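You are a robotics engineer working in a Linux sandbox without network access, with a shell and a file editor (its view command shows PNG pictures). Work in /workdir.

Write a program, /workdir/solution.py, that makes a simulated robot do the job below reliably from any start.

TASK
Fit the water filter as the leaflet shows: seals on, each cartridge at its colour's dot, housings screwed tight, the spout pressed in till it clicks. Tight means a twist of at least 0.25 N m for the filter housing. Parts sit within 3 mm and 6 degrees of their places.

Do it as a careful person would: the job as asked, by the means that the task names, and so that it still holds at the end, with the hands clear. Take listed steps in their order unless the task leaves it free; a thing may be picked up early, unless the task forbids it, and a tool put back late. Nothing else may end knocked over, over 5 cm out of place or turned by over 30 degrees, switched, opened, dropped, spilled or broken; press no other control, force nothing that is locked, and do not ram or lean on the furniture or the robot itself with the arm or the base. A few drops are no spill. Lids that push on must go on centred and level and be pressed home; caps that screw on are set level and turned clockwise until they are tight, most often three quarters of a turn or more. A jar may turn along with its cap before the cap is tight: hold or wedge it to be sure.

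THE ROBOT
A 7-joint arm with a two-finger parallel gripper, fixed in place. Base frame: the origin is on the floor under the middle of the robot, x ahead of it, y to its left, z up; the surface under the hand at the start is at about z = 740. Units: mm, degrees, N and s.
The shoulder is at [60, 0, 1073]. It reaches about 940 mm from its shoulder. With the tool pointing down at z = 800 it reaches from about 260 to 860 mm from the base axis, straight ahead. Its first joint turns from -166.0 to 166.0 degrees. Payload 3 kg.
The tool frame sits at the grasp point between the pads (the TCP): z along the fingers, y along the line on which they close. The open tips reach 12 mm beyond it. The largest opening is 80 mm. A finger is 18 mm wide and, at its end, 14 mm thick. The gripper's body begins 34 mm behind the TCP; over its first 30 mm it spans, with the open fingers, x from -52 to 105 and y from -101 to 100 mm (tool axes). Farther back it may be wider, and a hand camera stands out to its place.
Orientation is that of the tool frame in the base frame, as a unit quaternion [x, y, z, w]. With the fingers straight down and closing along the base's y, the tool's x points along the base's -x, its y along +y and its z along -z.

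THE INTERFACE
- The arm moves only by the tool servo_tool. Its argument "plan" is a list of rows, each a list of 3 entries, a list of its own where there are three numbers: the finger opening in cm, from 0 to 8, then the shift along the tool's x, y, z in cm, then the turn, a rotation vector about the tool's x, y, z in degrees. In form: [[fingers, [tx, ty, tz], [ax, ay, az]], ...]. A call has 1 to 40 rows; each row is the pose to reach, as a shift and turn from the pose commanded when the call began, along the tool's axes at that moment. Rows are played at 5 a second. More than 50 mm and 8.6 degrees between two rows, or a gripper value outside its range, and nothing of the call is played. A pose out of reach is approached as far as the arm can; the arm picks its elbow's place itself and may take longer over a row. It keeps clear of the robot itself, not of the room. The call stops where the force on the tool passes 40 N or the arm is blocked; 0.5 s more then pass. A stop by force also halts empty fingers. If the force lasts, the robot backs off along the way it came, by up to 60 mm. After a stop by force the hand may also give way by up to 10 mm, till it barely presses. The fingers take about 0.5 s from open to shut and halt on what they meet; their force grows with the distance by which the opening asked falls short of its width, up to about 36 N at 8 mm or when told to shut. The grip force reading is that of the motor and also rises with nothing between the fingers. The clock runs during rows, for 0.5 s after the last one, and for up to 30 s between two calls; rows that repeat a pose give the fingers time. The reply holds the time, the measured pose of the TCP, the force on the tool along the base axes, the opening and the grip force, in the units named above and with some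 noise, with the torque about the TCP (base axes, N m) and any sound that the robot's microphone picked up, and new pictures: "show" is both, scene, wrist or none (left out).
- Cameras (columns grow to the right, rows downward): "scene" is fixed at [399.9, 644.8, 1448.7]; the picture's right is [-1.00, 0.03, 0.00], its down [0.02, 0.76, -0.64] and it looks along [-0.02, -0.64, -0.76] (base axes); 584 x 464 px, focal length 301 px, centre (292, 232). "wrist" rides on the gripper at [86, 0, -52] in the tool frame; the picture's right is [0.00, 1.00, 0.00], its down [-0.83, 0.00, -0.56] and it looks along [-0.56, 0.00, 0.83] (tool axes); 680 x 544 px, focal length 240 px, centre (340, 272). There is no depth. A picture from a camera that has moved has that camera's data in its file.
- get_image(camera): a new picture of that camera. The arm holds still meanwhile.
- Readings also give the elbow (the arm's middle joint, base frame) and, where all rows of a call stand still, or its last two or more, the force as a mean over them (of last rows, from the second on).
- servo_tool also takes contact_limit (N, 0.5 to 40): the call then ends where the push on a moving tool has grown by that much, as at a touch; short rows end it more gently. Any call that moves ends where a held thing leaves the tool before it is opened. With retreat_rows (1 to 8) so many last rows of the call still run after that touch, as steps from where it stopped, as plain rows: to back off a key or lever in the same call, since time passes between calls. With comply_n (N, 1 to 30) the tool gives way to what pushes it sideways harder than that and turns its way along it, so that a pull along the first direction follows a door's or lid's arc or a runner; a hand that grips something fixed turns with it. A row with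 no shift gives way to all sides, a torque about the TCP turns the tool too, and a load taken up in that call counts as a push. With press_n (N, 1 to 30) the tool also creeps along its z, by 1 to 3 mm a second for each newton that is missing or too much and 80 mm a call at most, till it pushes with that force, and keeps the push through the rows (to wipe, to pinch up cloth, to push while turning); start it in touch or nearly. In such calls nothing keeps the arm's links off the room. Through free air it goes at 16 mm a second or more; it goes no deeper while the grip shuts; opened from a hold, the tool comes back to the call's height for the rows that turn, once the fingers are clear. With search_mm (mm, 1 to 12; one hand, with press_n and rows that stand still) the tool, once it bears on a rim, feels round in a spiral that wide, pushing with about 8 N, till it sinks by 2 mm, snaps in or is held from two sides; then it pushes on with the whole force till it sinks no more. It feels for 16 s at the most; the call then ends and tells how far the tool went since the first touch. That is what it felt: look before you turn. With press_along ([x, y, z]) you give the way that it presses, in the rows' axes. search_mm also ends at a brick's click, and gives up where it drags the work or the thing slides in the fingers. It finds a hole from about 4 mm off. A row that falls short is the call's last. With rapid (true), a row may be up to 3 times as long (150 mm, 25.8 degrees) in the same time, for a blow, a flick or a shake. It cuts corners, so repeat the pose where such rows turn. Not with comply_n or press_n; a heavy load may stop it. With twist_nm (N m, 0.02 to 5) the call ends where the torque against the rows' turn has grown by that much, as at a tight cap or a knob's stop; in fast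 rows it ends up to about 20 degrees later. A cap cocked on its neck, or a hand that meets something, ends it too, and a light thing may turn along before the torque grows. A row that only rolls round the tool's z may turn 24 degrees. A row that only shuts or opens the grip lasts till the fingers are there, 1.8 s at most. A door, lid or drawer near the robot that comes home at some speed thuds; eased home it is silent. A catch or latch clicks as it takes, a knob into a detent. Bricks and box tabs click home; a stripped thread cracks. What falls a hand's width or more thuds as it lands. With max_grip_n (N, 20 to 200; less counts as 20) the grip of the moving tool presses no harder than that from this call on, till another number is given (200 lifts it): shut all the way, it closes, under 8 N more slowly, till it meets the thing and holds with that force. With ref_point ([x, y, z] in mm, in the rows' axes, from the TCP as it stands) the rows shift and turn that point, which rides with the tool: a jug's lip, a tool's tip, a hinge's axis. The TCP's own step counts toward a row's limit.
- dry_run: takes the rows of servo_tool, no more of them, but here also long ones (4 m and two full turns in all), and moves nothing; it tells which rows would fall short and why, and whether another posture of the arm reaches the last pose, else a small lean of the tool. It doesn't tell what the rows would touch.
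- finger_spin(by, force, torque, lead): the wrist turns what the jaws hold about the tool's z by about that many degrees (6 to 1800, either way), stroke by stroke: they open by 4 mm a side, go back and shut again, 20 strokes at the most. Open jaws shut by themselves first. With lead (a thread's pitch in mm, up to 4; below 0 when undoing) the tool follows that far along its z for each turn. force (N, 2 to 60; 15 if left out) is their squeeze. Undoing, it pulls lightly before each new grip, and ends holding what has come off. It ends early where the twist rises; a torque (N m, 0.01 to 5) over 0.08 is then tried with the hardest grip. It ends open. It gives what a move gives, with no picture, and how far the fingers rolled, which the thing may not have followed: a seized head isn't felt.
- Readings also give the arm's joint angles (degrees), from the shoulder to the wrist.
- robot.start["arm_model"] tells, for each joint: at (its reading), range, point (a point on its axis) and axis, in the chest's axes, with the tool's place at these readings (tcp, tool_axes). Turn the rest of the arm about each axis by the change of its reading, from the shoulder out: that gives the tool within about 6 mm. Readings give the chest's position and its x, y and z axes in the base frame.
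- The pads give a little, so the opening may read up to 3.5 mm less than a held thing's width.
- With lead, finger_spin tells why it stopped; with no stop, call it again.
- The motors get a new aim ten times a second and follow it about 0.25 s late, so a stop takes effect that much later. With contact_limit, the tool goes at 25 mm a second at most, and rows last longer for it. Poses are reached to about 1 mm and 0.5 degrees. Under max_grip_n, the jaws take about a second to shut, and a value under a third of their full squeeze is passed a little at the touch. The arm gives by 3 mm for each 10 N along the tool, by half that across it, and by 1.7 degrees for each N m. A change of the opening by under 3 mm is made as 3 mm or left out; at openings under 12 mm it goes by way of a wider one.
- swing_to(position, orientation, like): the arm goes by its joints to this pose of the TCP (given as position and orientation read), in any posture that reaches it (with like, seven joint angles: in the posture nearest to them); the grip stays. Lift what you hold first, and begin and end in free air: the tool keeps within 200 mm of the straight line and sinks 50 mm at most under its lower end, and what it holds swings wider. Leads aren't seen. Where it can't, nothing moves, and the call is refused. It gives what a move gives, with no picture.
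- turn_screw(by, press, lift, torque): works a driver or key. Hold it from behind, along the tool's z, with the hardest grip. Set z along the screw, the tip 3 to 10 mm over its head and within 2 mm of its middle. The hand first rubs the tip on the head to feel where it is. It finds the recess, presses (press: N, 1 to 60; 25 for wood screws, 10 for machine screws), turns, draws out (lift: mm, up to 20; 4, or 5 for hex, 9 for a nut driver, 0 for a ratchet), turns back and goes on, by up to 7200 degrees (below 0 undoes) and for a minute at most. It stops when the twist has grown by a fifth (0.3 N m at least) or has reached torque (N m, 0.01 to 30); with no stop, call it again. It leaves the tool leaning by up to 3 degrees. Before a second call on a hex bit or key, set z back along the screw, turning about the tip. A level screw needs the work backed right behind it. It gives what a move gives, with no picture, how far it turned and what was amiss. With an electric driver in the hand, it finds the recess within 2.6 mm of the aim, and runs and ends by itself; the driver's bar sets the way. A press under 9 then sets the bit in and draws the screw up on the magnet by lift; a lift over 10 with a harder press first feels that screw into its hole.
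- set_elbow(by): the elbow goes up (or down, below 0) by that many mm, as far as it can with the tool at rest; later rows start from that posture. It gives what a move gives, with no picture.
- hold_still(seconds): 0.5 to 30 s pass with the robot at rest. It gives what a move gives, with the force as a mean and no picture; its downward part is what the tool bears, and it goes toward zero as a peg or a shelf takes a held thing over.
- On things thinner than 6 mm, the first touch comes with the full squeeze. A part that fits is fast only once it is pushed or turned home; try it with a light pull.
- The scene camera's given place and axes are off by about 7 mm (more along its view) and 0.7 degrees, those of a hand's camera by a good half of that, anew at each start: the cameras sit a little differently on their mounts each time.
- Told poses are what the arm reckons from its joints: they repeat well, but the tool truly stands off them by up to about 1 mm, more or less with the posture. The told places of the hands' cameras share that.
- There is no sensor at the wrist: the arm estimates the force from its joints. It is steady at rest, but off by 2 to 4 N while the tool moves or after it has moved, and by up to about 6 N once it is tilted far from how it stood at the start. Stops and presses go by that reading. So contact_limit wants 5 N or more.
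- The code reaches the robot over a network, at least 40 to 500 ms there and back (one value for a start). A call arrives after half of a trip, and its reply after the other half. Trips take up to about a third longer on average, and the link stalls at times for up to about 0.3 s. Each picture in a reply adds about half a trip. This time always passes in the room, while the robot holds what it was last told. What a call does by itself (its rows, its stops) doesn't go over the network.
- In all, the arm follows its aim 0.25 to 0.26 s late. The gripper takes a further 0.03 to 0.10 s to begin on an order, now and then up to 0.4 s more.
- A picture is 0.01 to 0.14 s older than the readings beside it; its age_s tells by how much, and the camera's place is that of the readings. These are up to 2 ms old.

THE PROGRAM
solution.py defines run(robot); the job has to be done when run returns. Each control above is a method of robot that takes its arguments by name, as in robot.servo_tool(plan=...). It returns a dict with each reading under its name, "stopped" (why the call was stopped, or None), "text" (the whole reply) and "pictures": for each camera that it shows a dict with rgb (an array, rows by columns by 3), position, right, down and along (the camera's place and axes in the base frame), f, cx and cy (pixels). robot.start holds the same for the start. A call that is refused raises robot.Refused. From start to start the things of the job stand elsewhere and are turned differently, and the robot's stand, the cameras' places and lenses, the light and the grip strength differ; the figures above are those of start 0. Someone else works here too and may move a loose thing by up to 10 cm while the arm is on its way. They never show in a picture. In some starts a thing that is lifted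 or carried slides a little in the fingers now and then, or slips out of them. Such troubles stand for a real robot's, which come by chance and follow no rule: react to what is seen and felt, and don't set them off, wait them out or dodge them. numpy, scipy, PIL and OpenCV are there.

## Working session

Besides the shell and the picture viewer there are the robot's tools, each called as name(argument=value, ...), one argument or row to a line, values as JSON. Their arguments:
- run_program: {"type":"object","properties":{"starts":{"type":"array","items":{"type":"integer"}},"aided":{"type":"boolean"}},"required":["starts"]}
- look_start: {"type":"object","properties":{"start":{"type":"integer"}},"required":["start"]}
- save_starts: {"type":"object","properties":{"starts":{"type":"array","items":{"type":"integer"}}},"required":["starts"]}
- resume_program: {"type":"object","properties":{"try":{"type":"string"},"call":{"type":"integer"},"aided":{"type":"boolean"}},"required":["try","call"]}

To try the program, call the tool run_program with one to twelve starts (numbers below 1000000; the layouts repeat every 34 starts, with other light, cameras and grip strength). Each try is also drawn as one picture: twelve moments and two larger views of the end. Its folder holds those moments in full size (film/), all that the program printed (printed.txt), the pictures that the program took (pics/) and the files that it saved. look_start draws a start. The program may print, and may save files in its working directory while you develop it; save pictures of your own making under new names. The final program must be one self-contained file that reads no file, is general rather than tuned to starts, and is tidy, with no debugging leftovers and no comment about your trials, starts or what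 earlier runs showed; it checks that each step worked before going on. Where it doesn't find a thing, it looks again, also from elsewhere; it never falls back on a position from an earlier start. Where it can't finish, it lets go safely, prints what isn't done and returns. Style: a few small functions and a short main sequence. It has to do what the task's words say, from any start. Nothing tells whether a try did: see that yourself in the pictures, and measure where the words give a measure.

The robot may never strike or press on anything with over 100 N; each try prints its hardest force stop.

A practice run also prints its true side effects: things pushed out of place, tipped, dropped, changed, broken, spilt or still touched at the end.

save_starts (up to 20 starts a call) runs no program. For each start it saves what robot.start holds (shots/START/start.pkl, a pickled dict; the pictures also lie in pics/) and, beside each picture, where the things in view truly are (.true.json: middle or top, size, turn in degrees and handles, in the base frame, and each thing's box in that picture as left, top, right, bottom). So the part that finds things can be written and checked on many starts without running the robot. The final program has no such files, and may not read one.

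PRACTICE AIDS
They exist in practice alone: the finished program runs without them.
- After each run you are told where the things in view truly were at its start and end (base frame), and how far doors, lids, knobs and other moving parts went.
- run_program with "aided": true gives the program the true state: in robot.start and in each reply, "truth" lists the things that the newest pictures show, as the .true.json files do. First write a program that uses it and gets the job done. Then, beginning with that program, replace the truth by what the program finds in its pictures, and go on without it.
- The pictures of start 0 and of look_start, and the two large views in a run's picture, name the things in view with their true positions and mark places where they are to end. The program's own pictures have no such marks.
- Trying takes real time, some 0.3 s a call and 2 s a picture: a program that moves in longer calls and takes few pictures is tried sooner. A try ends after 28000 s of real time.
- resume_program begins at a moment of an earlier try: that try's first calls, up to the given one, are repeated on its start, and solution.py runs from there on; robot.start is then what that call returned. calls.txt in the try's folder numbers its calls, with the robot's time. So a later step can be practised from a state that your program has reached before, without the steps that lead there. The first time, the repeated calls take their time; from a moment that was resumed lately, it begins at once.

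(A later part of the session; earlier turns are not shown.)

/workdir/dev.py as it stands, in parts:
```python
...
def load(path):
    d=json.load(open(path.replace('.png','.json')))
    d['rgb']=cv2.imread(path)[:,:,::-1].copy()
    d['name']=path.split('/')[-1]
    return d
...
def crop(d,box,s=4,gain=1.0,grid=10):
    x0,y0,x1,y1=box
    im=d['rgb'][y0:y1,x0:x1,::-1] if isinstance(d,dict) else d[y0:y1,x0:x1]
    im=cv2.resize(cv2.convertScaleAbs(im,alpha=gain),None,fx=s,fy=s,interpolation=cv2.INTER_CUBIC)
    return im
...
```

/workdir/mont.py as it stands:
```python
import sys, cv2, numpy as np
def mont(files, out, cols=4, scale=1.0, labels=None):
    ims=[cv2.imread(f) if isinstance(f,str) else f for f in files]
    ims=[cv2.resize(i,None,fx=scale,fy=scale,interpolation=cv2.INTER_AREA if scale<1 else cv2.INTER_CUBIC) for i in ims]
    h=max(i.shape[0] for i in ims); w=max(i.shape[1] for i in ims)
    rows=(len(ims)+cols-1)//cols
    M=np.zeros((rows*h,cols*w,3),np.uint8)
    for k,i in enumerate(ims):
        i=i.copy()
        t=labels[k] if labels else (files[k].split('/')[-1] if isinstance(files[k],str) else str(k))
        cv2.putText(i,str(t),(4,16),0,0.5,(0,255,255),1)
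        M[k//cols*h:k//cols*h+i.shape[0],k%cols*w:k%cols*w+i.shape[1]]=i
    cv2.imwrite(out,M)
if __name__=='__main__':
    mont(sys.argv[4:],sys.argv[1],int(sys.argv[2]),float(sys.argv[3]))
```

View /workdir/v/a.png

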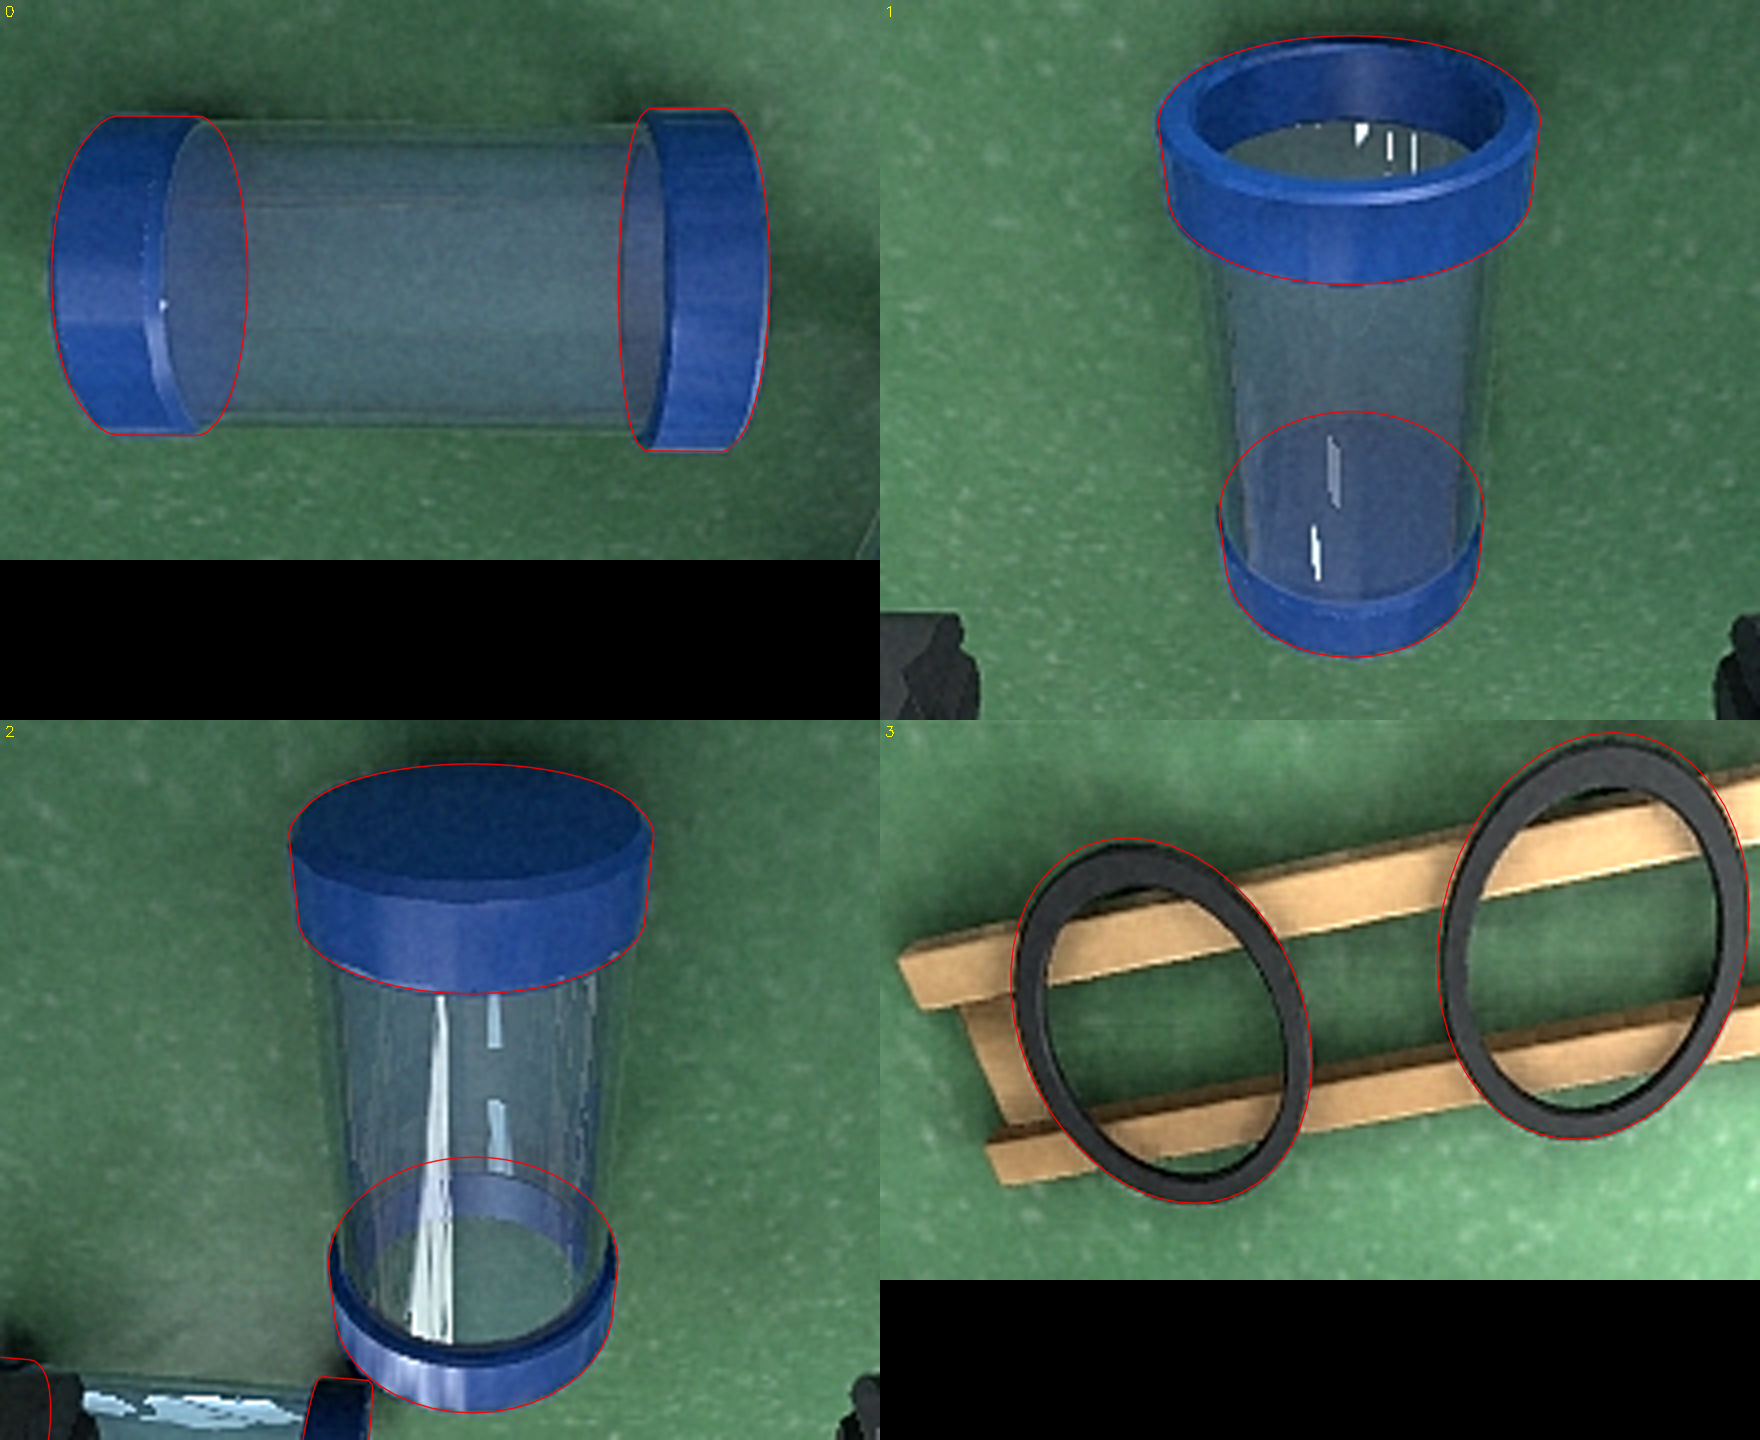

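View /workdir/v/b.png

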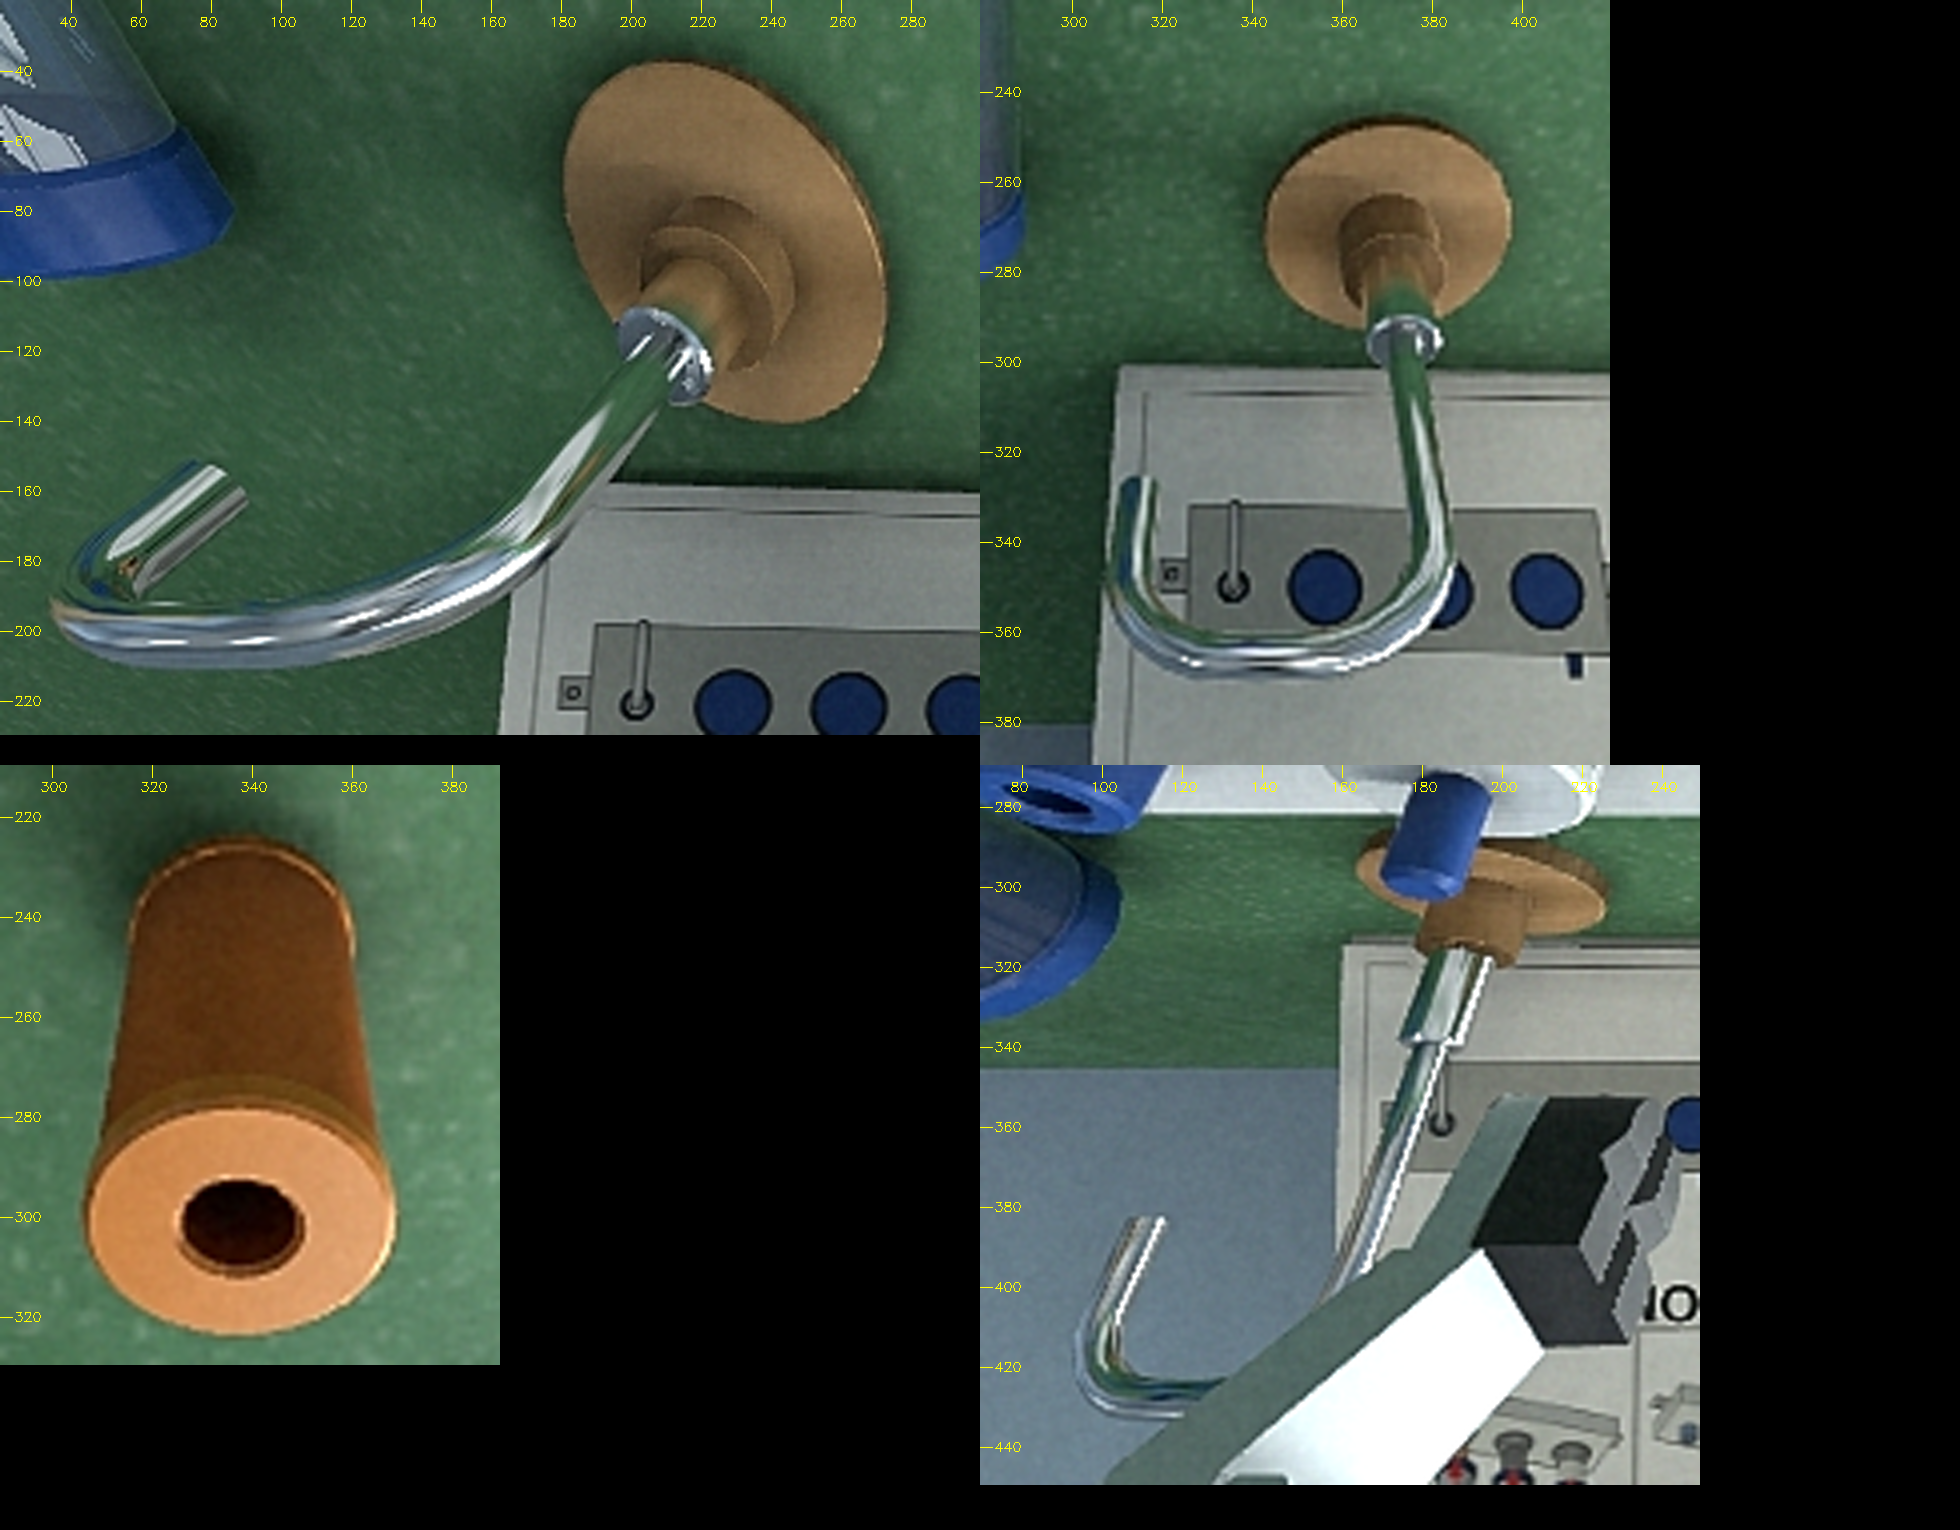

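```bash
cd /workdir; cat >> dev.py <<'E'
def truth(i):
    T={}
    for c in ('scene','wrist'):
        for t in json.load(open(f'/workdir/shots/{i}/pics/000_{c}.true.json'))['things']:
            T[(t['name'],tuple(t['centre']))]=t
    return list(T.values())
E
python3 - <<'E'
from dev import *
for i in range(34):
    T=truth(i)
    r=lambda n:[int(np.hypot(t['centre'][0]-60,t['centre'][1])) for t in T if n in t['name'] and 'rest' not in t['name'] and 'stand' not in t['name']]
    T=[t for t in T if 'rest' not in t['name'] and 'stand' not in t['name']]
    d=sorted((int(np.hypot(*np.subtract(a['centre'],b['centre'])[:2])),a['name'].split()[-1][:4],b['name'].split()[-1][:4]) for k,a in enumerate(T) for b in T[:k] if not('seal' in a['name'] and 'seal' in b['name']))
    print(i,len(T),'seal',max(r('seal')),'cart',sorted(r('cart')),'hous',sorted(r('hous')),'sp',r('spout'),[t['tilt'] for t in T if 'hous' in t['name']],{t['tilt'] for t in T if 'cart' in t['name']},d[:2])
E
cat > lib0.py <<'E'
import numpy as np, pickle
from scipy.spatial.transform import Rotation as Rot
np.set_printoptions(precision=2,suppress=True,linewidth=160)
def frame(z, x):
    z=np.array(z,float); z/=np.linalg.norm(z)
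    x=np.array(x,float); x=x-z*(x@z); x/=np.linalg.norm(x)
    return np.column_stack([x,np.cross(z,x),z])
def down(yaw,tilt=0):
    return Rot.from_euler('z',yaw,degrees=True).as_matrix()@Rot.from_euler('y',-tilt,degrees=True).as_matrix()@frame([0,0,-1],[-1,0,0])
class Arm:
    def __init__(s, robot, grip=8.0):
        s.r=robot; s.grip=grip; s.note(robot.start)
    def note(s,r,tag=''):
        s.last=r; s.p=np.array(r['position'],float); s.R=Rot.from_quat(r['orientation']).as_matrix()
        extra=[l for l in r['text'].split('\n') if l.split(':')[0] not in ('t','position','orientation','force','moment','width','grip_force','joint angles','elbow','chest position','chest axes','joints allow a turn about the tool\'s z of') and not l.startswith('truth')]
        print(tag,r['t'],s.p,'F',r['force'],'M',r['moment'],'w',r['width'],r['grip_force'],r['stopped'] or '',extra or '')
        return r
    def move(s,p=None,R=None,grip=None,step=40,hold=1,**kw):
        R=s.R if R is None else R
        p=s.p if p is None else np.array(p,float)
        if grip is not None: s.grip=grip
        d=s.R.T@(p-s.p); w=Rot.from_matrix(s.R.T@R).as_rotvec(degrees=True)
        n=int(max(1,np.ceil(np.linalg.norm(d)/step),np.ceil(np.linalg.norm(w)/8)))
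        plan=[[s.grip,list(d*k/n/10),list(w*k/n)] for k in range(1,n+1)]
        plan+=[plan[-1]]*hold
        return s.note(s.r.servo_tool(plan=plan,**kw),'->%s'%p)
    def go(s,p,R=None,**kw):
        R=s.R if R is None else R
        s.move(p,R); return s.move(p,R,**kw)
    def jaws(s,g,**kw):
        s.grip=g
        return s.note(s.r.servo_tool(plan=[[g,[0,0,0],[0,0,0]]]*3,**kw),'jaws %s'%g)
    def truth(s,name):
        for t in s.last.get('truth',[]):
            if name in t['name']: print('   T',t['name'],t['centre'],t['size'],t['yaw'],t['tilt'])
E
cat lib0.py > solution.py; cat >> solution.py <<'E'
def run(robot):
    a=Arm(robot)
    a.move([400,420,1200],down(0))
    for R in (frame([0,-.64,-.76],[-1,0,0]),):
        pass
    a.move([400,400,1250],frame([0,.3,-1],[-1,0,0]),show='scene')
    a.move([400,400,1230],frame([0,.76,-.64],[-1,0,0]),show='scene')
    a.move([400,400,1230],frame([0,.76,-.64],[0,-1,-1]),show='scene')
    a.move([400,400,1230],frame([0,.76,-.64],[-1,0,0]))
    a.move([400,400,1230],frame([0,.76,-.64],[0,1,1]),show='scene')
    a.move([400,400,1230],frame([0,.76,-.64],[-1,0,0]))
    a.move([500,250,1000],down(0))
    # seal across its outer diameter
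    a.go([739,247,800],down(9),grip=6.4,show='wrist')
    a.go([739,247,761],down(9),show='wrist')
    for g in (5.6,5.3,5.0,4.7):
        a.jaws(g,show='wrist'); a.truth('seal')
    a.move([739,247,830],show='wrist'); a.truth('seal')
    a.jaws(4.0,show='wrist'); a.truth('seal')
E
```

```text
0 10 seal 742 cart [472, 667, 741] hous [399, 610, 656] sp [714] [91, 91, 91] {0} [(76, 'cart', 'cart'), (110, 'spou', 'hous')]
1 10 seal 759 cart [424, 620, 728] hous [418, 584, 669] sp [715] [91, 91, 91] {0} [(106, 'cart', 'seal'), (141, 'spou', 'hous')]
2 10 seal 805 cart [621, 785, 855] hous [477, 573, 714] sp [697] [91, 0, 91] {0} [(82, 'cart', 'cart'), (137, 'spou', 'hous')]
3 10 seal 798 cart [627, 742, 828] hous [435, 504, 630] sp [696] [91, 91, 91] {0} [(95, 'cart', 'seal'), (99, 'spou', 'hous')]
4 10 seal 756 cart [432, 626, 687] hous [597, 758, 770] sp [804] [91, 91, 0] {0} [(89, 'hous', 'hous'), (104, 'spou', 'hous')]
5 10 seal 783 cart [484, 569, 726] hous [549, 755, 805] sp [756] [91, 91, 91] {0} [(99, 'cart', 'cart'), (120, 'hous', 'hous')]
6 10 seal 759 cart [615, 722, 740] hous [517, 634, 654] sp [692] [91, 91, 0] {0} [(83, 'cart', 'cart'), (87, 'spou', 'hous')]
7 10 seal 767 cart [545, 650, 782] hous [430, 585, 784] sp [654] [91, 91, 91] {0} [(125, 'cart', 'seal'), (148, 'spou', 'seal')]
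8 10 seal 750 cart [555, 700, 701] hous [511, 554, 727] sp [691] [91, 91, 91] {0} [(116, 'cart', 'cart'), (146, 'cart', 'cart')]
9 10 seal 828 cart [584, 612, 783] hous [469, 499, 663] sp [703] [91, 91, 0] {0} [(84, 'cart', 'seal'), (127, 'spou', 'hous')]
10 10 seal 736 cart [612, 756, 758] hous [459, 542, 694] sp [672] [91, 91, 91] {0} [(98, 'cart', 'seal'), (112, 'cart', 'cart')]
11 10 seal 810 cart [611, 773, 794] hous [514, 527, 692] sp [717] [91, 91, 0] {0} [(98, 'spou', 'hous'), (99, 'cart', 'seal')]
12 10 seal 789 cart [494, 659, 713] hous [415, 564, 653] sp [663] [91, 91, 91] {0} [(102, 'cart', 'seal'), (103, 'spou', 'hous')]
13 10 seal 841 cart [748, 876, 895] hous [401, 575, 657] sp [698] [91, 91, 91] {0} [(99, 'cart', 'cart'), (121, 'spou', 'hous')]
14 10 seal 792 cart [641, 701, 829] hous [510, 569, 709] sp [714] [91, 91, 91] {0} [(121, 'cart', 'seal'), (128, 'spou', 'hous')]
15 10 seal 705 cart [445, 474, 586] hous [523, 637, 784] sp [716] [91, 91, 91] {0} [(61, 'cart', 'cart'), (115, 'cart', 'cart')]
16 10 seal 719 cart [474, 763, 812] hous [444, 701, 751] sp [705] [91, 91, 91] {0} [(87, 'cart', 'seal'), (102, 'hous', 'hous')]
17 10 seal 797 cart [694, 738, 819] hous [569, 710, 714] sp [745] [91, 91, 91] {0} [(68, 'cart', 'seal'), (104, 'spou', 'hous')]
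18 10 seal 727 cart [549, 633, 674] hous [464, 642, 653] sp [708] [91, 91, 91] {0} [(82, 'cart', 'seal'), (87, 'cart', 'cart')]
19 10 seal 763 cart [553, 668, 742] hous [504, 684, 692] sp [667] [91, 91, 0] {0} [(85, 'cart', 'cart'), (90, 'hous', 'hous')]
20 10 seal 754 cart [470, 575, 608] hous [460, 546, 728] sp [684] [91, 91, 0] {0} [(108, 'spou', 'hous'), (109, 'cart', 'cart')]
21 10 seal 746 cart [469, 738, 743] hous [464, 617, 663] sp [707] [91, 0, 91] {0} [(103, 'hous', 'hous'), (124, 'spou', 'hous')]
22 10 seal 788 cart [514, 630, 758] hous [361, 594, 704] sp [674] [91, 91, 91] {0} [(117, 'cart', 'cart'), (131, 'cart', 'cart')]
23 10 seal 818 cart [566, 727, 852] hous [403, 632, 638] sp [705] [91, 91, 91] {0} [(121, 'spou', 'hous'), (140, 'spou', 'seal')]
24 10 seal 754 cart [626, 626, 755] hous [434, 616, 662] sp [707] [91, 91, 91] {0} [(92, 'spou', 'hous'), (112, 'cart', 'seal')]
25 10 seal 839 cart [594, 719, 815] hous [452, 566, 694] sp [686] [91, 91, 91] {0} [(93, 'cart', 'seal'), (141, 'hous', 'hous')]
26 10 seal 838 cart [685, 852, 876] hous [400, 604, 627] sp [689] [91, 91, 0] {0} [(92, 'cart', 'seal'), (104, 'spou', 'hous')]
27 10 seal 807 cart [602, 681, 814] hous [393, 480, 568] sp [703] [91, 0, 91] {0} [(103, 'hous', 'hous'), (148, 'cart', 'cart')]
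28 10 seal 770 cart [514, 544, 781] hous [478, 613, 720] sp [698] [91, 91, 0] {0} [(116, 'hous', 'hous'), (125, 'cart', 'seal')]
29 10 seal 764 cart [543, 783, 846] hous [452, 614, 720] sp [698] [91, 91, 91] {0} [(103, 'cart', 'seal'), (106, 'cart', 'cart')]
30 10 seal 803 cart [598, 659, 758] hous [546, 751, 840] sp [845] [91, 91, 0] {0} [(104, 'cart', 'seal'), (118, 'hous', 'hous')]
31 10 seal 806 cart [626, 731, 883] hous [468, 591, 653] sp [724] [91, 91, 91] {0} [(95, 'cart', 'seal'), (111, 'cart', 'cart')]
32 10 seal 773 cart [525, 654, 806] hous [409, 613, 653] sp [697] [91, 91, 91] {0} [(88, 'spou', 'hous'), (97, 'cart', 'seal')]
33 10 seal 705 cart [475, 534, 600] hous [529, 636, 691] sp [696] [91, 91, 91] {0} [(135, 'spou', 'hous'), (141, 'spou', 'seal')]
```

run_program(
  starts=[0],
  aided=true,
)

```text
start 0: the program ran to its end; ended at 34 s after 18 calls; force stops 0; side effects: none; picture: runs/006_start0/film.png
truly, at the start (base frame, mm): black seal middle [727.0, 327.0, 754.0], turned -81.0 degrees; white cartridge middle [641.0, 460.0, 775.0], turned 84.0 degrees; black seal middle [739.0, 247.0, 754.0], turned -81.0 degrees; black cartridge middle [596.0, 398.0, 775.0], turned 103.0 degrees; black seal middle [751.0, 168.0, 754.0], turned -81.0 degrees; orange cartridge middle [423.0, 302.0, 775.0], turned -91.0 degrees; filter housing middle [455.0, -57.0, 767.0], turned 119.0 degrees; filter housing middle [633.0, -210.0, 767.0], turned -90.0 degrees; filter housing middle [710.0, -90.0, 767.0], turned -6.0 degrees; spout middle [774.0, 0.0, 818.0], turned 1.0 degrees
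truly, at the end (base frame, mm): black seal middle [727.0, 327.0, 754.0], turned -81.0 degrees; white cartridge middle [641.0, 460.0, 775.0], turned 84.0 degrees; black seal middle [740.0, 247.0, 754.0], turned -83.0 degrees; black cartridge middle [596.0, 398.0, 775.0], turned 103.0 degrees; black seal middle [751.0, 169.0, 754.0], turned -81.0 degrees; orange cartridge middle [423.0, 302.0, 775.0], turned -91.0 degrees; filter housing middle [455.0, -57.0, 767.0], turned 119.0 degrees; seal rest middle [739.0, 248.0, 746.0], turned -81.0 degrees; leaflet middle [927.0, 157.0, 873.0], turned -92.0 degrees; spout stand middle [773.0, 29.0, 754.0], turned -89.0 degrees
.8, 1.5, -0.1] M [-0.16, 0.09, -0.1] w 64.1 0.0  
->[739. 247. 761.] 24.7 [739.7 246.9 760.3] F [-0.1, -0.2, 0.9] M [0.06, -0.1, 0.02] w 64.1 0.1  
->[739. 247. 761.] 25.7 [738.6 248.  761.6] F [-0.2, -0.5, 1.2] M [0.06, 0.0, -0.07] w 64.1 0.0  
jaws 5.6 27.1 [738.6 248.  761.5] F [-0.2, -0.5, 1.1] M [0.05, 0.01, -0.07] w 56.2 0.0  ['mean force: [-0.16, -0.46, 1.17]']
   T black seal [727.0, 327.0, 754.0] [54.0, 54.0, 4.0] -81.0 0
   T black seal [739.0, 248.0, 754.0] [54.0, 54.0, 4.0] -81.0 0
   T black seal [751.0, 168.0, 754.0] [54.0, 54.0, 4.0] -81.0 0
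   T seal rest [739.0, 248.0, 746.0] [250.0, 38.0, 12.0] -81.0 0
jaws 5.3 28.2 [738.6 248.  761.7] F [0.0, -0.4, 1.6] M [0.07, 0.04, -0.06] w 53.3 1.1  ['mean force: [0.0, -0.35, 1.43]']
   T black seal [727.0, 327.0, 754.0] [54.0, 54.0, 4.0] -81.0 0
   T black seal [739.0, 248.0, 754.0] [54.0, 54.0, 4.0] -81.0 0
   T black seal [751.0, 169.0, 754.0] [54.0, 54.0, 4.0] -81.0 0
   T seal rest [739.0, 248.0, 746.0] [250.0, 38.0, 12.0] -81.0 0
jaws 5.0 29.6 [738.6 248.  761.7] F [0.0, -0.4, 1.2] M [0.06, 0.05, -0.06] w 49.3 1.0  ['mean force: [0.02, -0.43, 1.32]']
   T black seal [727.0, 327.0, 754.0] [54.0, 54.0, 4.0] -81.0 0
   T black seal [739.0, 248.0, 754.0] [54.0, 54.0, 4.0] -81.0 0
   T black seal [751.0, 169.0, 754.0] [54.0, 54.0, 4.0] -81.0 0
   T seal rest [739.0, 248.0, 746.0] [250.0, 38.0, 12.0] -81.0 0
jaws 4.7 31.4 [738.6 248.  761.8] F [0.1, -0.4, 1.3] M [0.03, 0.03, -0.07] w 46.8 1.6  ['mean force: [0.01, -0.43, 1.3]']
   T black seal [727.0, 327.0, 754.0] [54.0, 54.0, 4.0] -81.0 0
   T black seal [739.0, 248.0, 754.0] [54.0, 54.0, 4.0] -81.0 0
   T black seal [751.0, 169.0, 754.0] [54.0, 54.0, 4.0] -81.0 0
   T seal rest [739.0, 248.0, 746.0] [250.0, 38.0, 12.0] -81.0 0
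->[739. 247. 830.] 32.6 [739.3 246.3 830. ] F [2.4, 0.1, 0.0] M [0.01, 0.17, -0.1] w 46.4 0.0  
   T black seal [727.0, 327.0, 754.0] [54.0, 54.0, 4.0] -81.0 0
   T black seal [740.0, 247.0, 754.0] [54.0, 54.0, 4.0] -83.0 0
   T black seal [751.0, 169.0, 754.0] [54.0, 54.0, 4.0] -81.0 0
   T seal rest [739.0, 248.0, 746.0] [250.0, 38.0, 12.0] -81.0 0
jaws 4.0 34.0 [739.3 246.3 830.1] F [2.3, 0.0, -0.1] M [0.02, 0.16, -0.11] w 39.6 0.1  ['mean force: [2.32, -0.02, -0.04]']
   T black seal [727.0, 327.0, 754.0] [54.0, 54.0, 4.0] -81.0 0
   T black seal [740.0, 247.0, 754.0] [54.0, 54.0, 4.0] -83.0 0
   T black seal [751.0, 169.0, 754.0] [54.0, 54.0, 4.0] -81.0 0
   T seal rest [739.0, 248.0, 746.0] [250.0, 38.0, 12.0] -81.0 0
```

```bash
cd /workdir; head -14 runs/006_start0/printed.txt; python3 - <<'E'
from dev import *
from mont import mont
S=sorted(glob.glob('runs/006_start0/pics/*scene.png'))[1:]
W=sorted(glob.glob('runs/006_start0/pics/*wrist.png'))[1:]
mont([cv2.resize(cv2.imread(f),None,fx=.8,fy=.8) for f in S]+[crop(load(f),(220,280,460,440),1.94,1.8) for f in W],'v/a.png',4)
E
```

```text
 0.0 [ 288.3  379.1 1035.3] F [0.0, 0.0, 0.0] M [0.0, 0.0, 0.0] w 79.9 0.0  
->[ 400.  420. 1200.] 2.0 [ 400.1  419.4 1200.1] F [1.4, -0.7, -0.5] M [0.03, 0.14, -0.04] w 79.9 0.1  
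->[ 400.  400. 1250.] 3.3 [ 400.5  399.7 1250. ] F [1.8, 0.0, -0.5] M [0.06, 0.17, 0.08] w 79.9 0.0  
->[ 400.  400. 1230.] 5.1 [ 400.1  399.9 1230.6] F [0.6, 1.1, 1.2] M [-0.03, 0.04, 0.09] w 79.9 0.1  
->[ 400.  400. 1230.] 8.3 [ 399.7  400.2 1229. ] F [0.5, 0.5, 0.4] M [-0.04, 0.08, 0.16] w 79.9 0.0  
->[ 400.  400. 1230.] 11.5 [ 399.6  400.6 1230.7] F [0.9, 1.5, 0.9] M [-0.12, 0.01, 0.17] w 79.9 0.1  
->[ 400.  400. 1230.] 14.7 [ 400.2  399.3 1229.6] F [3.5, 1.5, 0.5] M [-0.1, 0.24, 0.34] w 79.9 0.0  
->[ 400.  400. 1230.] 17.9 [ 400.6  399.9 1230.5] F [1.4, 2.3, 0.5] M [-0.21, 0.09, 0.2] w 79.9 0.0  
->[ 500.  250. 1000.] 20.2 [499.6 250.1 999.3] F [2.4, 1.1, -0.5] M [-0.1, 0.22, -0.14] w 79.9 0.1  
->[739. 247. 800.] 22.7 [738.4 246.7 799.6] F [1.6, 1.6, 0.3] M [-0.21, 0.12, -0.1] w 79.9 0.1  
->[739. 247. 800.] 23.7 [739.1 246.6 800.7] F [1.8, 1.5, -0.1] M [-0.16, 0.09, -0.1] w 64.1 0.0  
->[739. 247. 761.] 24.7 [739.7 246.9 760.3] F [-0.1, -0.2, 0.9] M [0.06, -0.1, 0.02] w 64.1 0.1  
->[739. 247. 761.] 25.7 [738.6 248.  761.6] F [-0.2, -0.5, 1.2] M [0.06, 0.0, -0.07] w 64.1 0.0  
jaws 5.6 27.1 [738.6 248.  761.5] F [-0.2, -0.5, 1.1] M [0.05, 0.01, -0.07] w 56.2 0.0  ['mean force: [-0.16, -0.46, 1.17]']
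```

View /workdir/v/a.png

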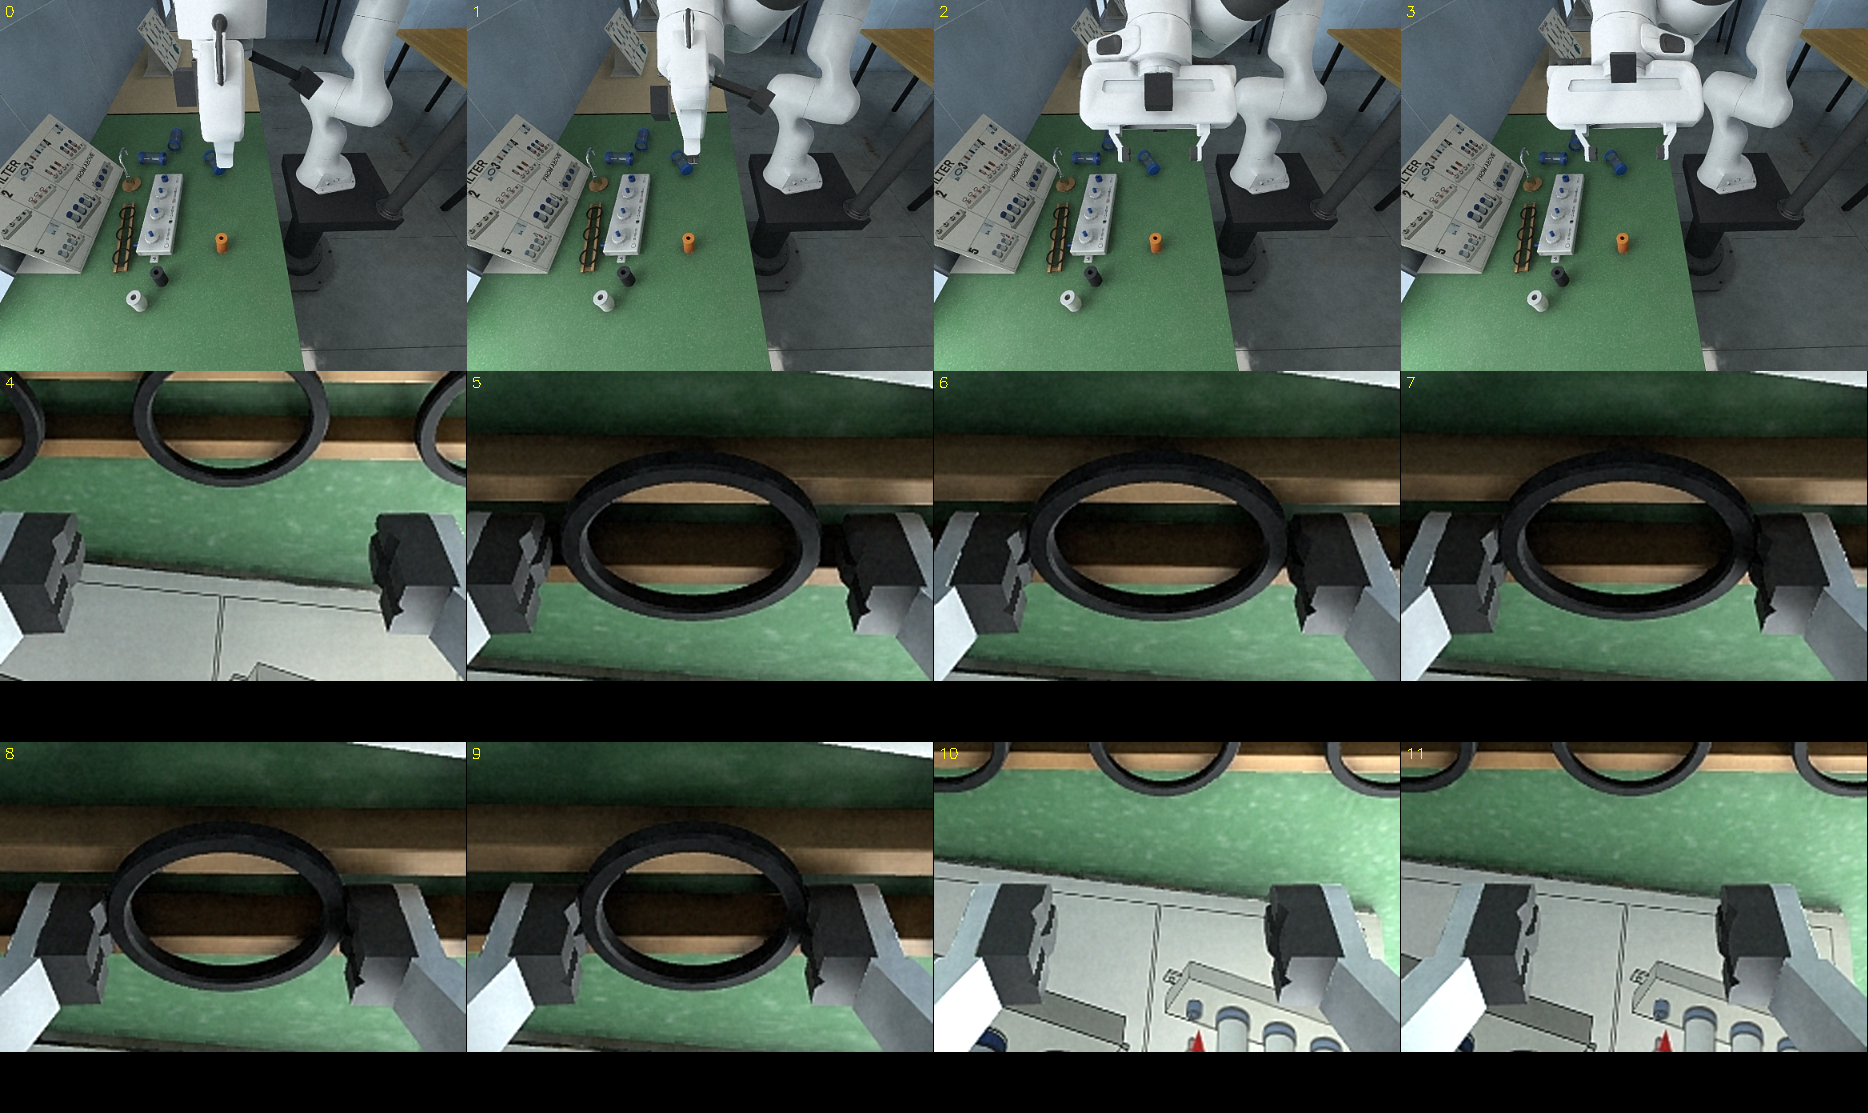

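```bash
cd /workdir; cat lib0.py > solution.py; cat >> solution.py <<'E'
def run(robot):
    a=Arm(robot)
    a.move([500,150,900],down(0),grip=1.4)
    T=np.array([500,150,770.])
    for k in range(4): a.move(T,down(0))
    print('still rows')
    for k in range(2): a.jaws(1.4)
    print('half gain')
    for k in range(4): a.move(a.p+(T-a.p)*.5,hold=2)
    for dz in (1,1,1,-1,-1,-1): a.move(a.p+[dz*.5,0,0])
    a.move([500,150,740],step=2,contact_limit=6)
    a.jaws(1.4)
    a.move([500,150,850])
    # wall grip
    R=down(9); c=np.array([739,247.3,0]); y=R[:,1]
    p=c+y*24
    a.go(p+[0,0,800],R,grip=2.0,show='wrist')
    a.move(p+[0,0,760],R,step=8,show='wrist')
    a.jaws(0,max_grip_n=20,show='wrist'); a.truth('seal')
    a.move(p+[0,0,840],show='wrist'); a.truth('seal')
    R=down(0); p=np.array([637.7,190,0])+R[:,1]*24
    a.go(p+[0,0,825],R,show='wrist'); a.truth('seal')
E
```

```text
(no output)
```

run_program(
  starts=[0],
  aided=true,
)

```text
start 0: the program ran to its end; ended at 36 s after 27 calls; force stops 0; side effects: wf seal1 is still touched; picture: runs/007_start0/film.png
truly, at the start (base frame, mm): black seal middle [727.0, 327.0, 754.0], turned -81.0 degrees; white cartridge middle [641.0, 460.0, 775.0], turned 84.0 degrees; black seal middle [739.0, 247.0, 754.0], turned -81.0 degrees; black cartridge middle [596.0, 398.0, 775.0], turned 103.0 degrees; black seal middle [751.0, 168.0, 754.0], turned -81.0 degrees; orange cartridge middle [423.0, 302.0, 775.0], turned -91.0 degrees; filter housing middle [455.0, -57.0, 767.0], turned 119.0 degrees; filter housing middle [633.0, -210.0, 767.0], turned -90.0 degrees; filter housing middle [710.0, -90.0, 767.0], turned -6.0 degrees; spout middle [774.0, 0.0, 818.0], turned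 1.0 degrees
truly, at the end (base frame, mm): black seal middle [727.0, 327.0, 754.0], turned -81.0 degrees; white cartridge middle [641.0, 460.0, 775.0], turned 84.0 degrees; black seal middle [638.0, 191.0, 819.0], turned -88.0 degrees; black cartridge middle [596.0, 398.0, 775.0], turned 103.0 degrees; black seal middle [751.0, 168.0, 754.0], turned -81.0 degrees; orange cartridge middle [423.0, 302.0, 775.0], turned -91.0 degrees; filter housing middle [455.0, -57.0, 767.0], turned 119.0 degrees; filter housing middle [633.0, -210.0, 767.0], turned -90.0 degrees; filter housing middle [710.0, -90.0, 767.0], turned -6.0 degrees; spout middle [774.0, 0.0, 818.0], turned 1.0 degrees; seal rest middle [739.0, 248.0, 746.0], turned -81.0 degrees; spout stand middle [773.0, 29.0, 754.0], turned -89.0 degrees; leaflet middle [927.0, 157.0, 873.0], turned -92.0 degrees
0.4 769.9] F [1.4, -0.8, -0.5] M [0.04, 0.0, 0.0] w 14.0 0.0  
->[501.5 150.4 769.9] 17.8 [500.9 150.5 770. ] F [1.4, -0.4, -0.8] M [0.06, 0.07, 0.05] w 14.0 0.0  
->[500.4 150.5 770. ] 18.8 [500.9 150.5 770. ] F [1.4, -0.3, -0.8] M [0.06, 0.06, 0.04] w 14.0 0.0  
->[500.4 150.5 770. ] 19.7 [499.9 150.4 770. ] F [0.9, -0.1, 0.0] M [0.06, -0.01, -0.01] w 14.0 0.2  
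->[500. 150. 740.] 22.6 [500.5 149.9 751.8] F [1.0, -0.3, -0.9] M [-0.14, 0.05, -0.03] w 14.0 0.2 stopped in row 12: the force on the tool changed by as much as was asked; the commanded pose now lies on the row's line, as far along as the tool got ["stopped in row 12: the force on the tool changed by as much as was asked; the commanded pose now lies on the row's line, as far along as the tool got"]
jaws 1.4 23.8 [500.4 149.8 751.7] F [1.0, -0.3, -0.8] M [-0.13, 0.04, -0.03] w 14.0 0.2  ['mean force: [1.08, -0.29, -0.71]']
->[500. 150. 850.] 25.1 [499.9 150.  849.8] F [0.6, -0.4, 0.5] M [0.06, -0.06, -0.04] w 14.0 0.2  
->[735.25 271.   800.  ] 27.3 [735.5 269.6 799.6] F [2.0, 0.5, -0.4] M [-0.23, 0.21, -0.07] w 14.0 0.1  
->[735.25 271.   800.  ] 28.8 [735.4 271.3 800.7] F [1.5, 0.2, 0.0] M [0.03, 0.09, 0.01] w 20.2 0.1  
->[735.25 271.   760.  ] 30.8 [735.5 271.5 759.8] F [1.8, -0.3, -0.1] M [0.07, 0.1, 0.02] w 20.2 0.1  
jaws 0 32.8 [735.7 271.4 760.3] F [2.0, 0.2, -0.2] M [0.03, 0.09, 0.01] w 5.4 22.2  ['mean force: [1.94, 0.19, -0.23]']
   T black seal [727.0, 327.0, 754.0] [54.0, 54.0, 4.0] -81.0 0
   T black seal [740.0, 248.0, 754.0] [54.0, 54.0, 4.0] -79.0 0
   T black seal [751.0, 168.0, 754.0] [54.0, 54.0, 4.0] -81.0 0
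   T seal rest [739.0, 248.0, 746.0] [250.0, 38.0, 12.0] -81.0 0
->[735.25 271.   840.  ] 34.0 [735.1 270.7 840.1] F [1.9, -0.6, -0.6] M [0.06, 0.18, -0.08] w 5.4 21.9  
   T black seal [727.0, 327.0, 754.0] [54.0, 54.0, 4.0] -81.0 0
   T black seal [739.0, 247.0, 834.0] [54.0, 54.0, 4.0] -79.0 0
   T black seal [751.0, 168.0, 754.0] [54.0, 54.0, 4.0] -81.0 0
   T seal rest [739.0, 248.0, 746.0] [250.0, 38.0, 12.0] -81.0 0
->[637.7 214.  825. ] 35.4 [637.4 213.5 825. ] F [0.6, 0.1, 0.0] M [0.02, 0.04, -0.06] w 5.8 22.5  
->[637.7 214.  825. ] 36.3 [637.4 214.6 825. ] F [0.7, -0.2, 0.3] M [0.02, 0.05, 0.06] w 5.8 22.1  
   T black seal [727.0, 327.0, 754.0] [54.0, 54.0, 4.0] -81.0 0
   T black seal [638.0, 191.0, 819.0] [54.0, 54.0, 4.0] -88.0 0
   T black seal [751.0, 168.0, 754.0] [54.0, 54.0, 4.0] -81.0 0
   T seal rest [739.0, 248.0, 746.0] [250.0, 38.0, 12.0] -81.0 0
```

```bash
cd /workdir; head -20 runs/007_start0/printed.txt | cut -c1-90; tail -2 runs/007_start0/calls.txt; python3 - <<'E'
from dev import *
from mont import mont
W=sorted(glob.glob('runs/007_start0/pics/*wrist.png'))[2:]
mont([crop(load(f),(180,250,440,440),2.5,1.8) for f in W],'v/a.png',2)
E
```

```text
 0.0 [ 288.3  379.1 1035.3] F [0.0, 0.0, 0.0] M [0.0, 0.0, 0.0] w 79.9 0.0  
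->[500. 150. 900.] 2.6 [500.1 149.2 900. ] F [-0.1, -0.6, 0.8] M [-0.02, -0.08, -0.15] w 1
->[500. 150. 770.] 4.1 [499.1 150.8 769.4] F [2.0, -0.1, -0.9] M [0.02, 0.21, 0.09] w 14.0
->[500. 150. 770.] 5.1 [500.3 149.7 770.7] F [1.4, -0.7, -0.9] M [0.08, 0.29, -0.1] w 14.0
->[500. 150. 770.] 6.0 [500.1 150.8 769.5] F [1.1, -0.9, -0.5] M [0.13, 0.12, -0.09] w 14.
->[500. 150. 770.] 7.0 [500.  149.5 770.1] F [1.6, -0.8, -0.2] M [0.07, 0.13, 0.08] w 14.0
still rows
jaws 1.4 8.2 [500.  149.5 770. ] F [1.5, -0.8, -0.3] M [0.05, 0.14, 0.09] w 14.0 0.0  ['me
jaws 1.4 9.3 [500.  149.5 770. ] F [1.6, -0.8, -0.3] M [0.05, 0.14, 0.07] w 14.0 0.0  ['me
half gain
->[500.   149.75 770.  ] 10.5 [500.  149.5 770.1] F [1.5, -0.8, -0.3] M [0.07, 0.13, 0.09]
->[500.   149.75 770.05] 11.7 [500.  149.5 770. ] F [1.5, -0.8, -0.3] M [0.06, 0.13, 0.09]
->[500.   149.75 770.  ] 12.8 [500.  149.5 770.1] F [1.5, -0.8, -0.3] M [0.07, 0.13, 0.08]
->[500.   149.75 770.05] 14.0 [500.1 150.6 770. ] F [1.6, -0.7, -0.3] M [0.11, 0.08, 0.1] 
->[500.6 150.6 770. ] 14.9 [501.1 150.4 769.8] F [1.5, -0.7, -0.2] M [0.03, 0.11, 0.05] w 
->[501.6 150.4 769.8] 15.9 [501.1 150.5 769.8] F [1.5, -0.6, -0.3] M [0.02, 0.12, 0.05] w 
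->[501.6 150.5 769.8] 16.9 [502.  150.4 769.9] F [1.4, -0.8, -0.5] M [0.04, 0.0, 0.0] w 14
->[501.5 150.4 769.9] 17.8 [500.9 150.5 770. ] F [1.4, -0.4, -0.8] M [0.06, 0.07, 0.05] w 
->[500.4 150.5 770. ] 18.8 [500.9 150.5 770. ] F [1.4, -0.3, -0.8] M [0.06, 0.06, 0.04] w 
->[500.4 150.5 770. ] 19.7 [499.9 150.4 770. ] F [0.9, -0.1, 0.0] M [0.06, -0.01, -0.01] w
26 35.4 s servo_tool
27 36.3 s servo_tool
```

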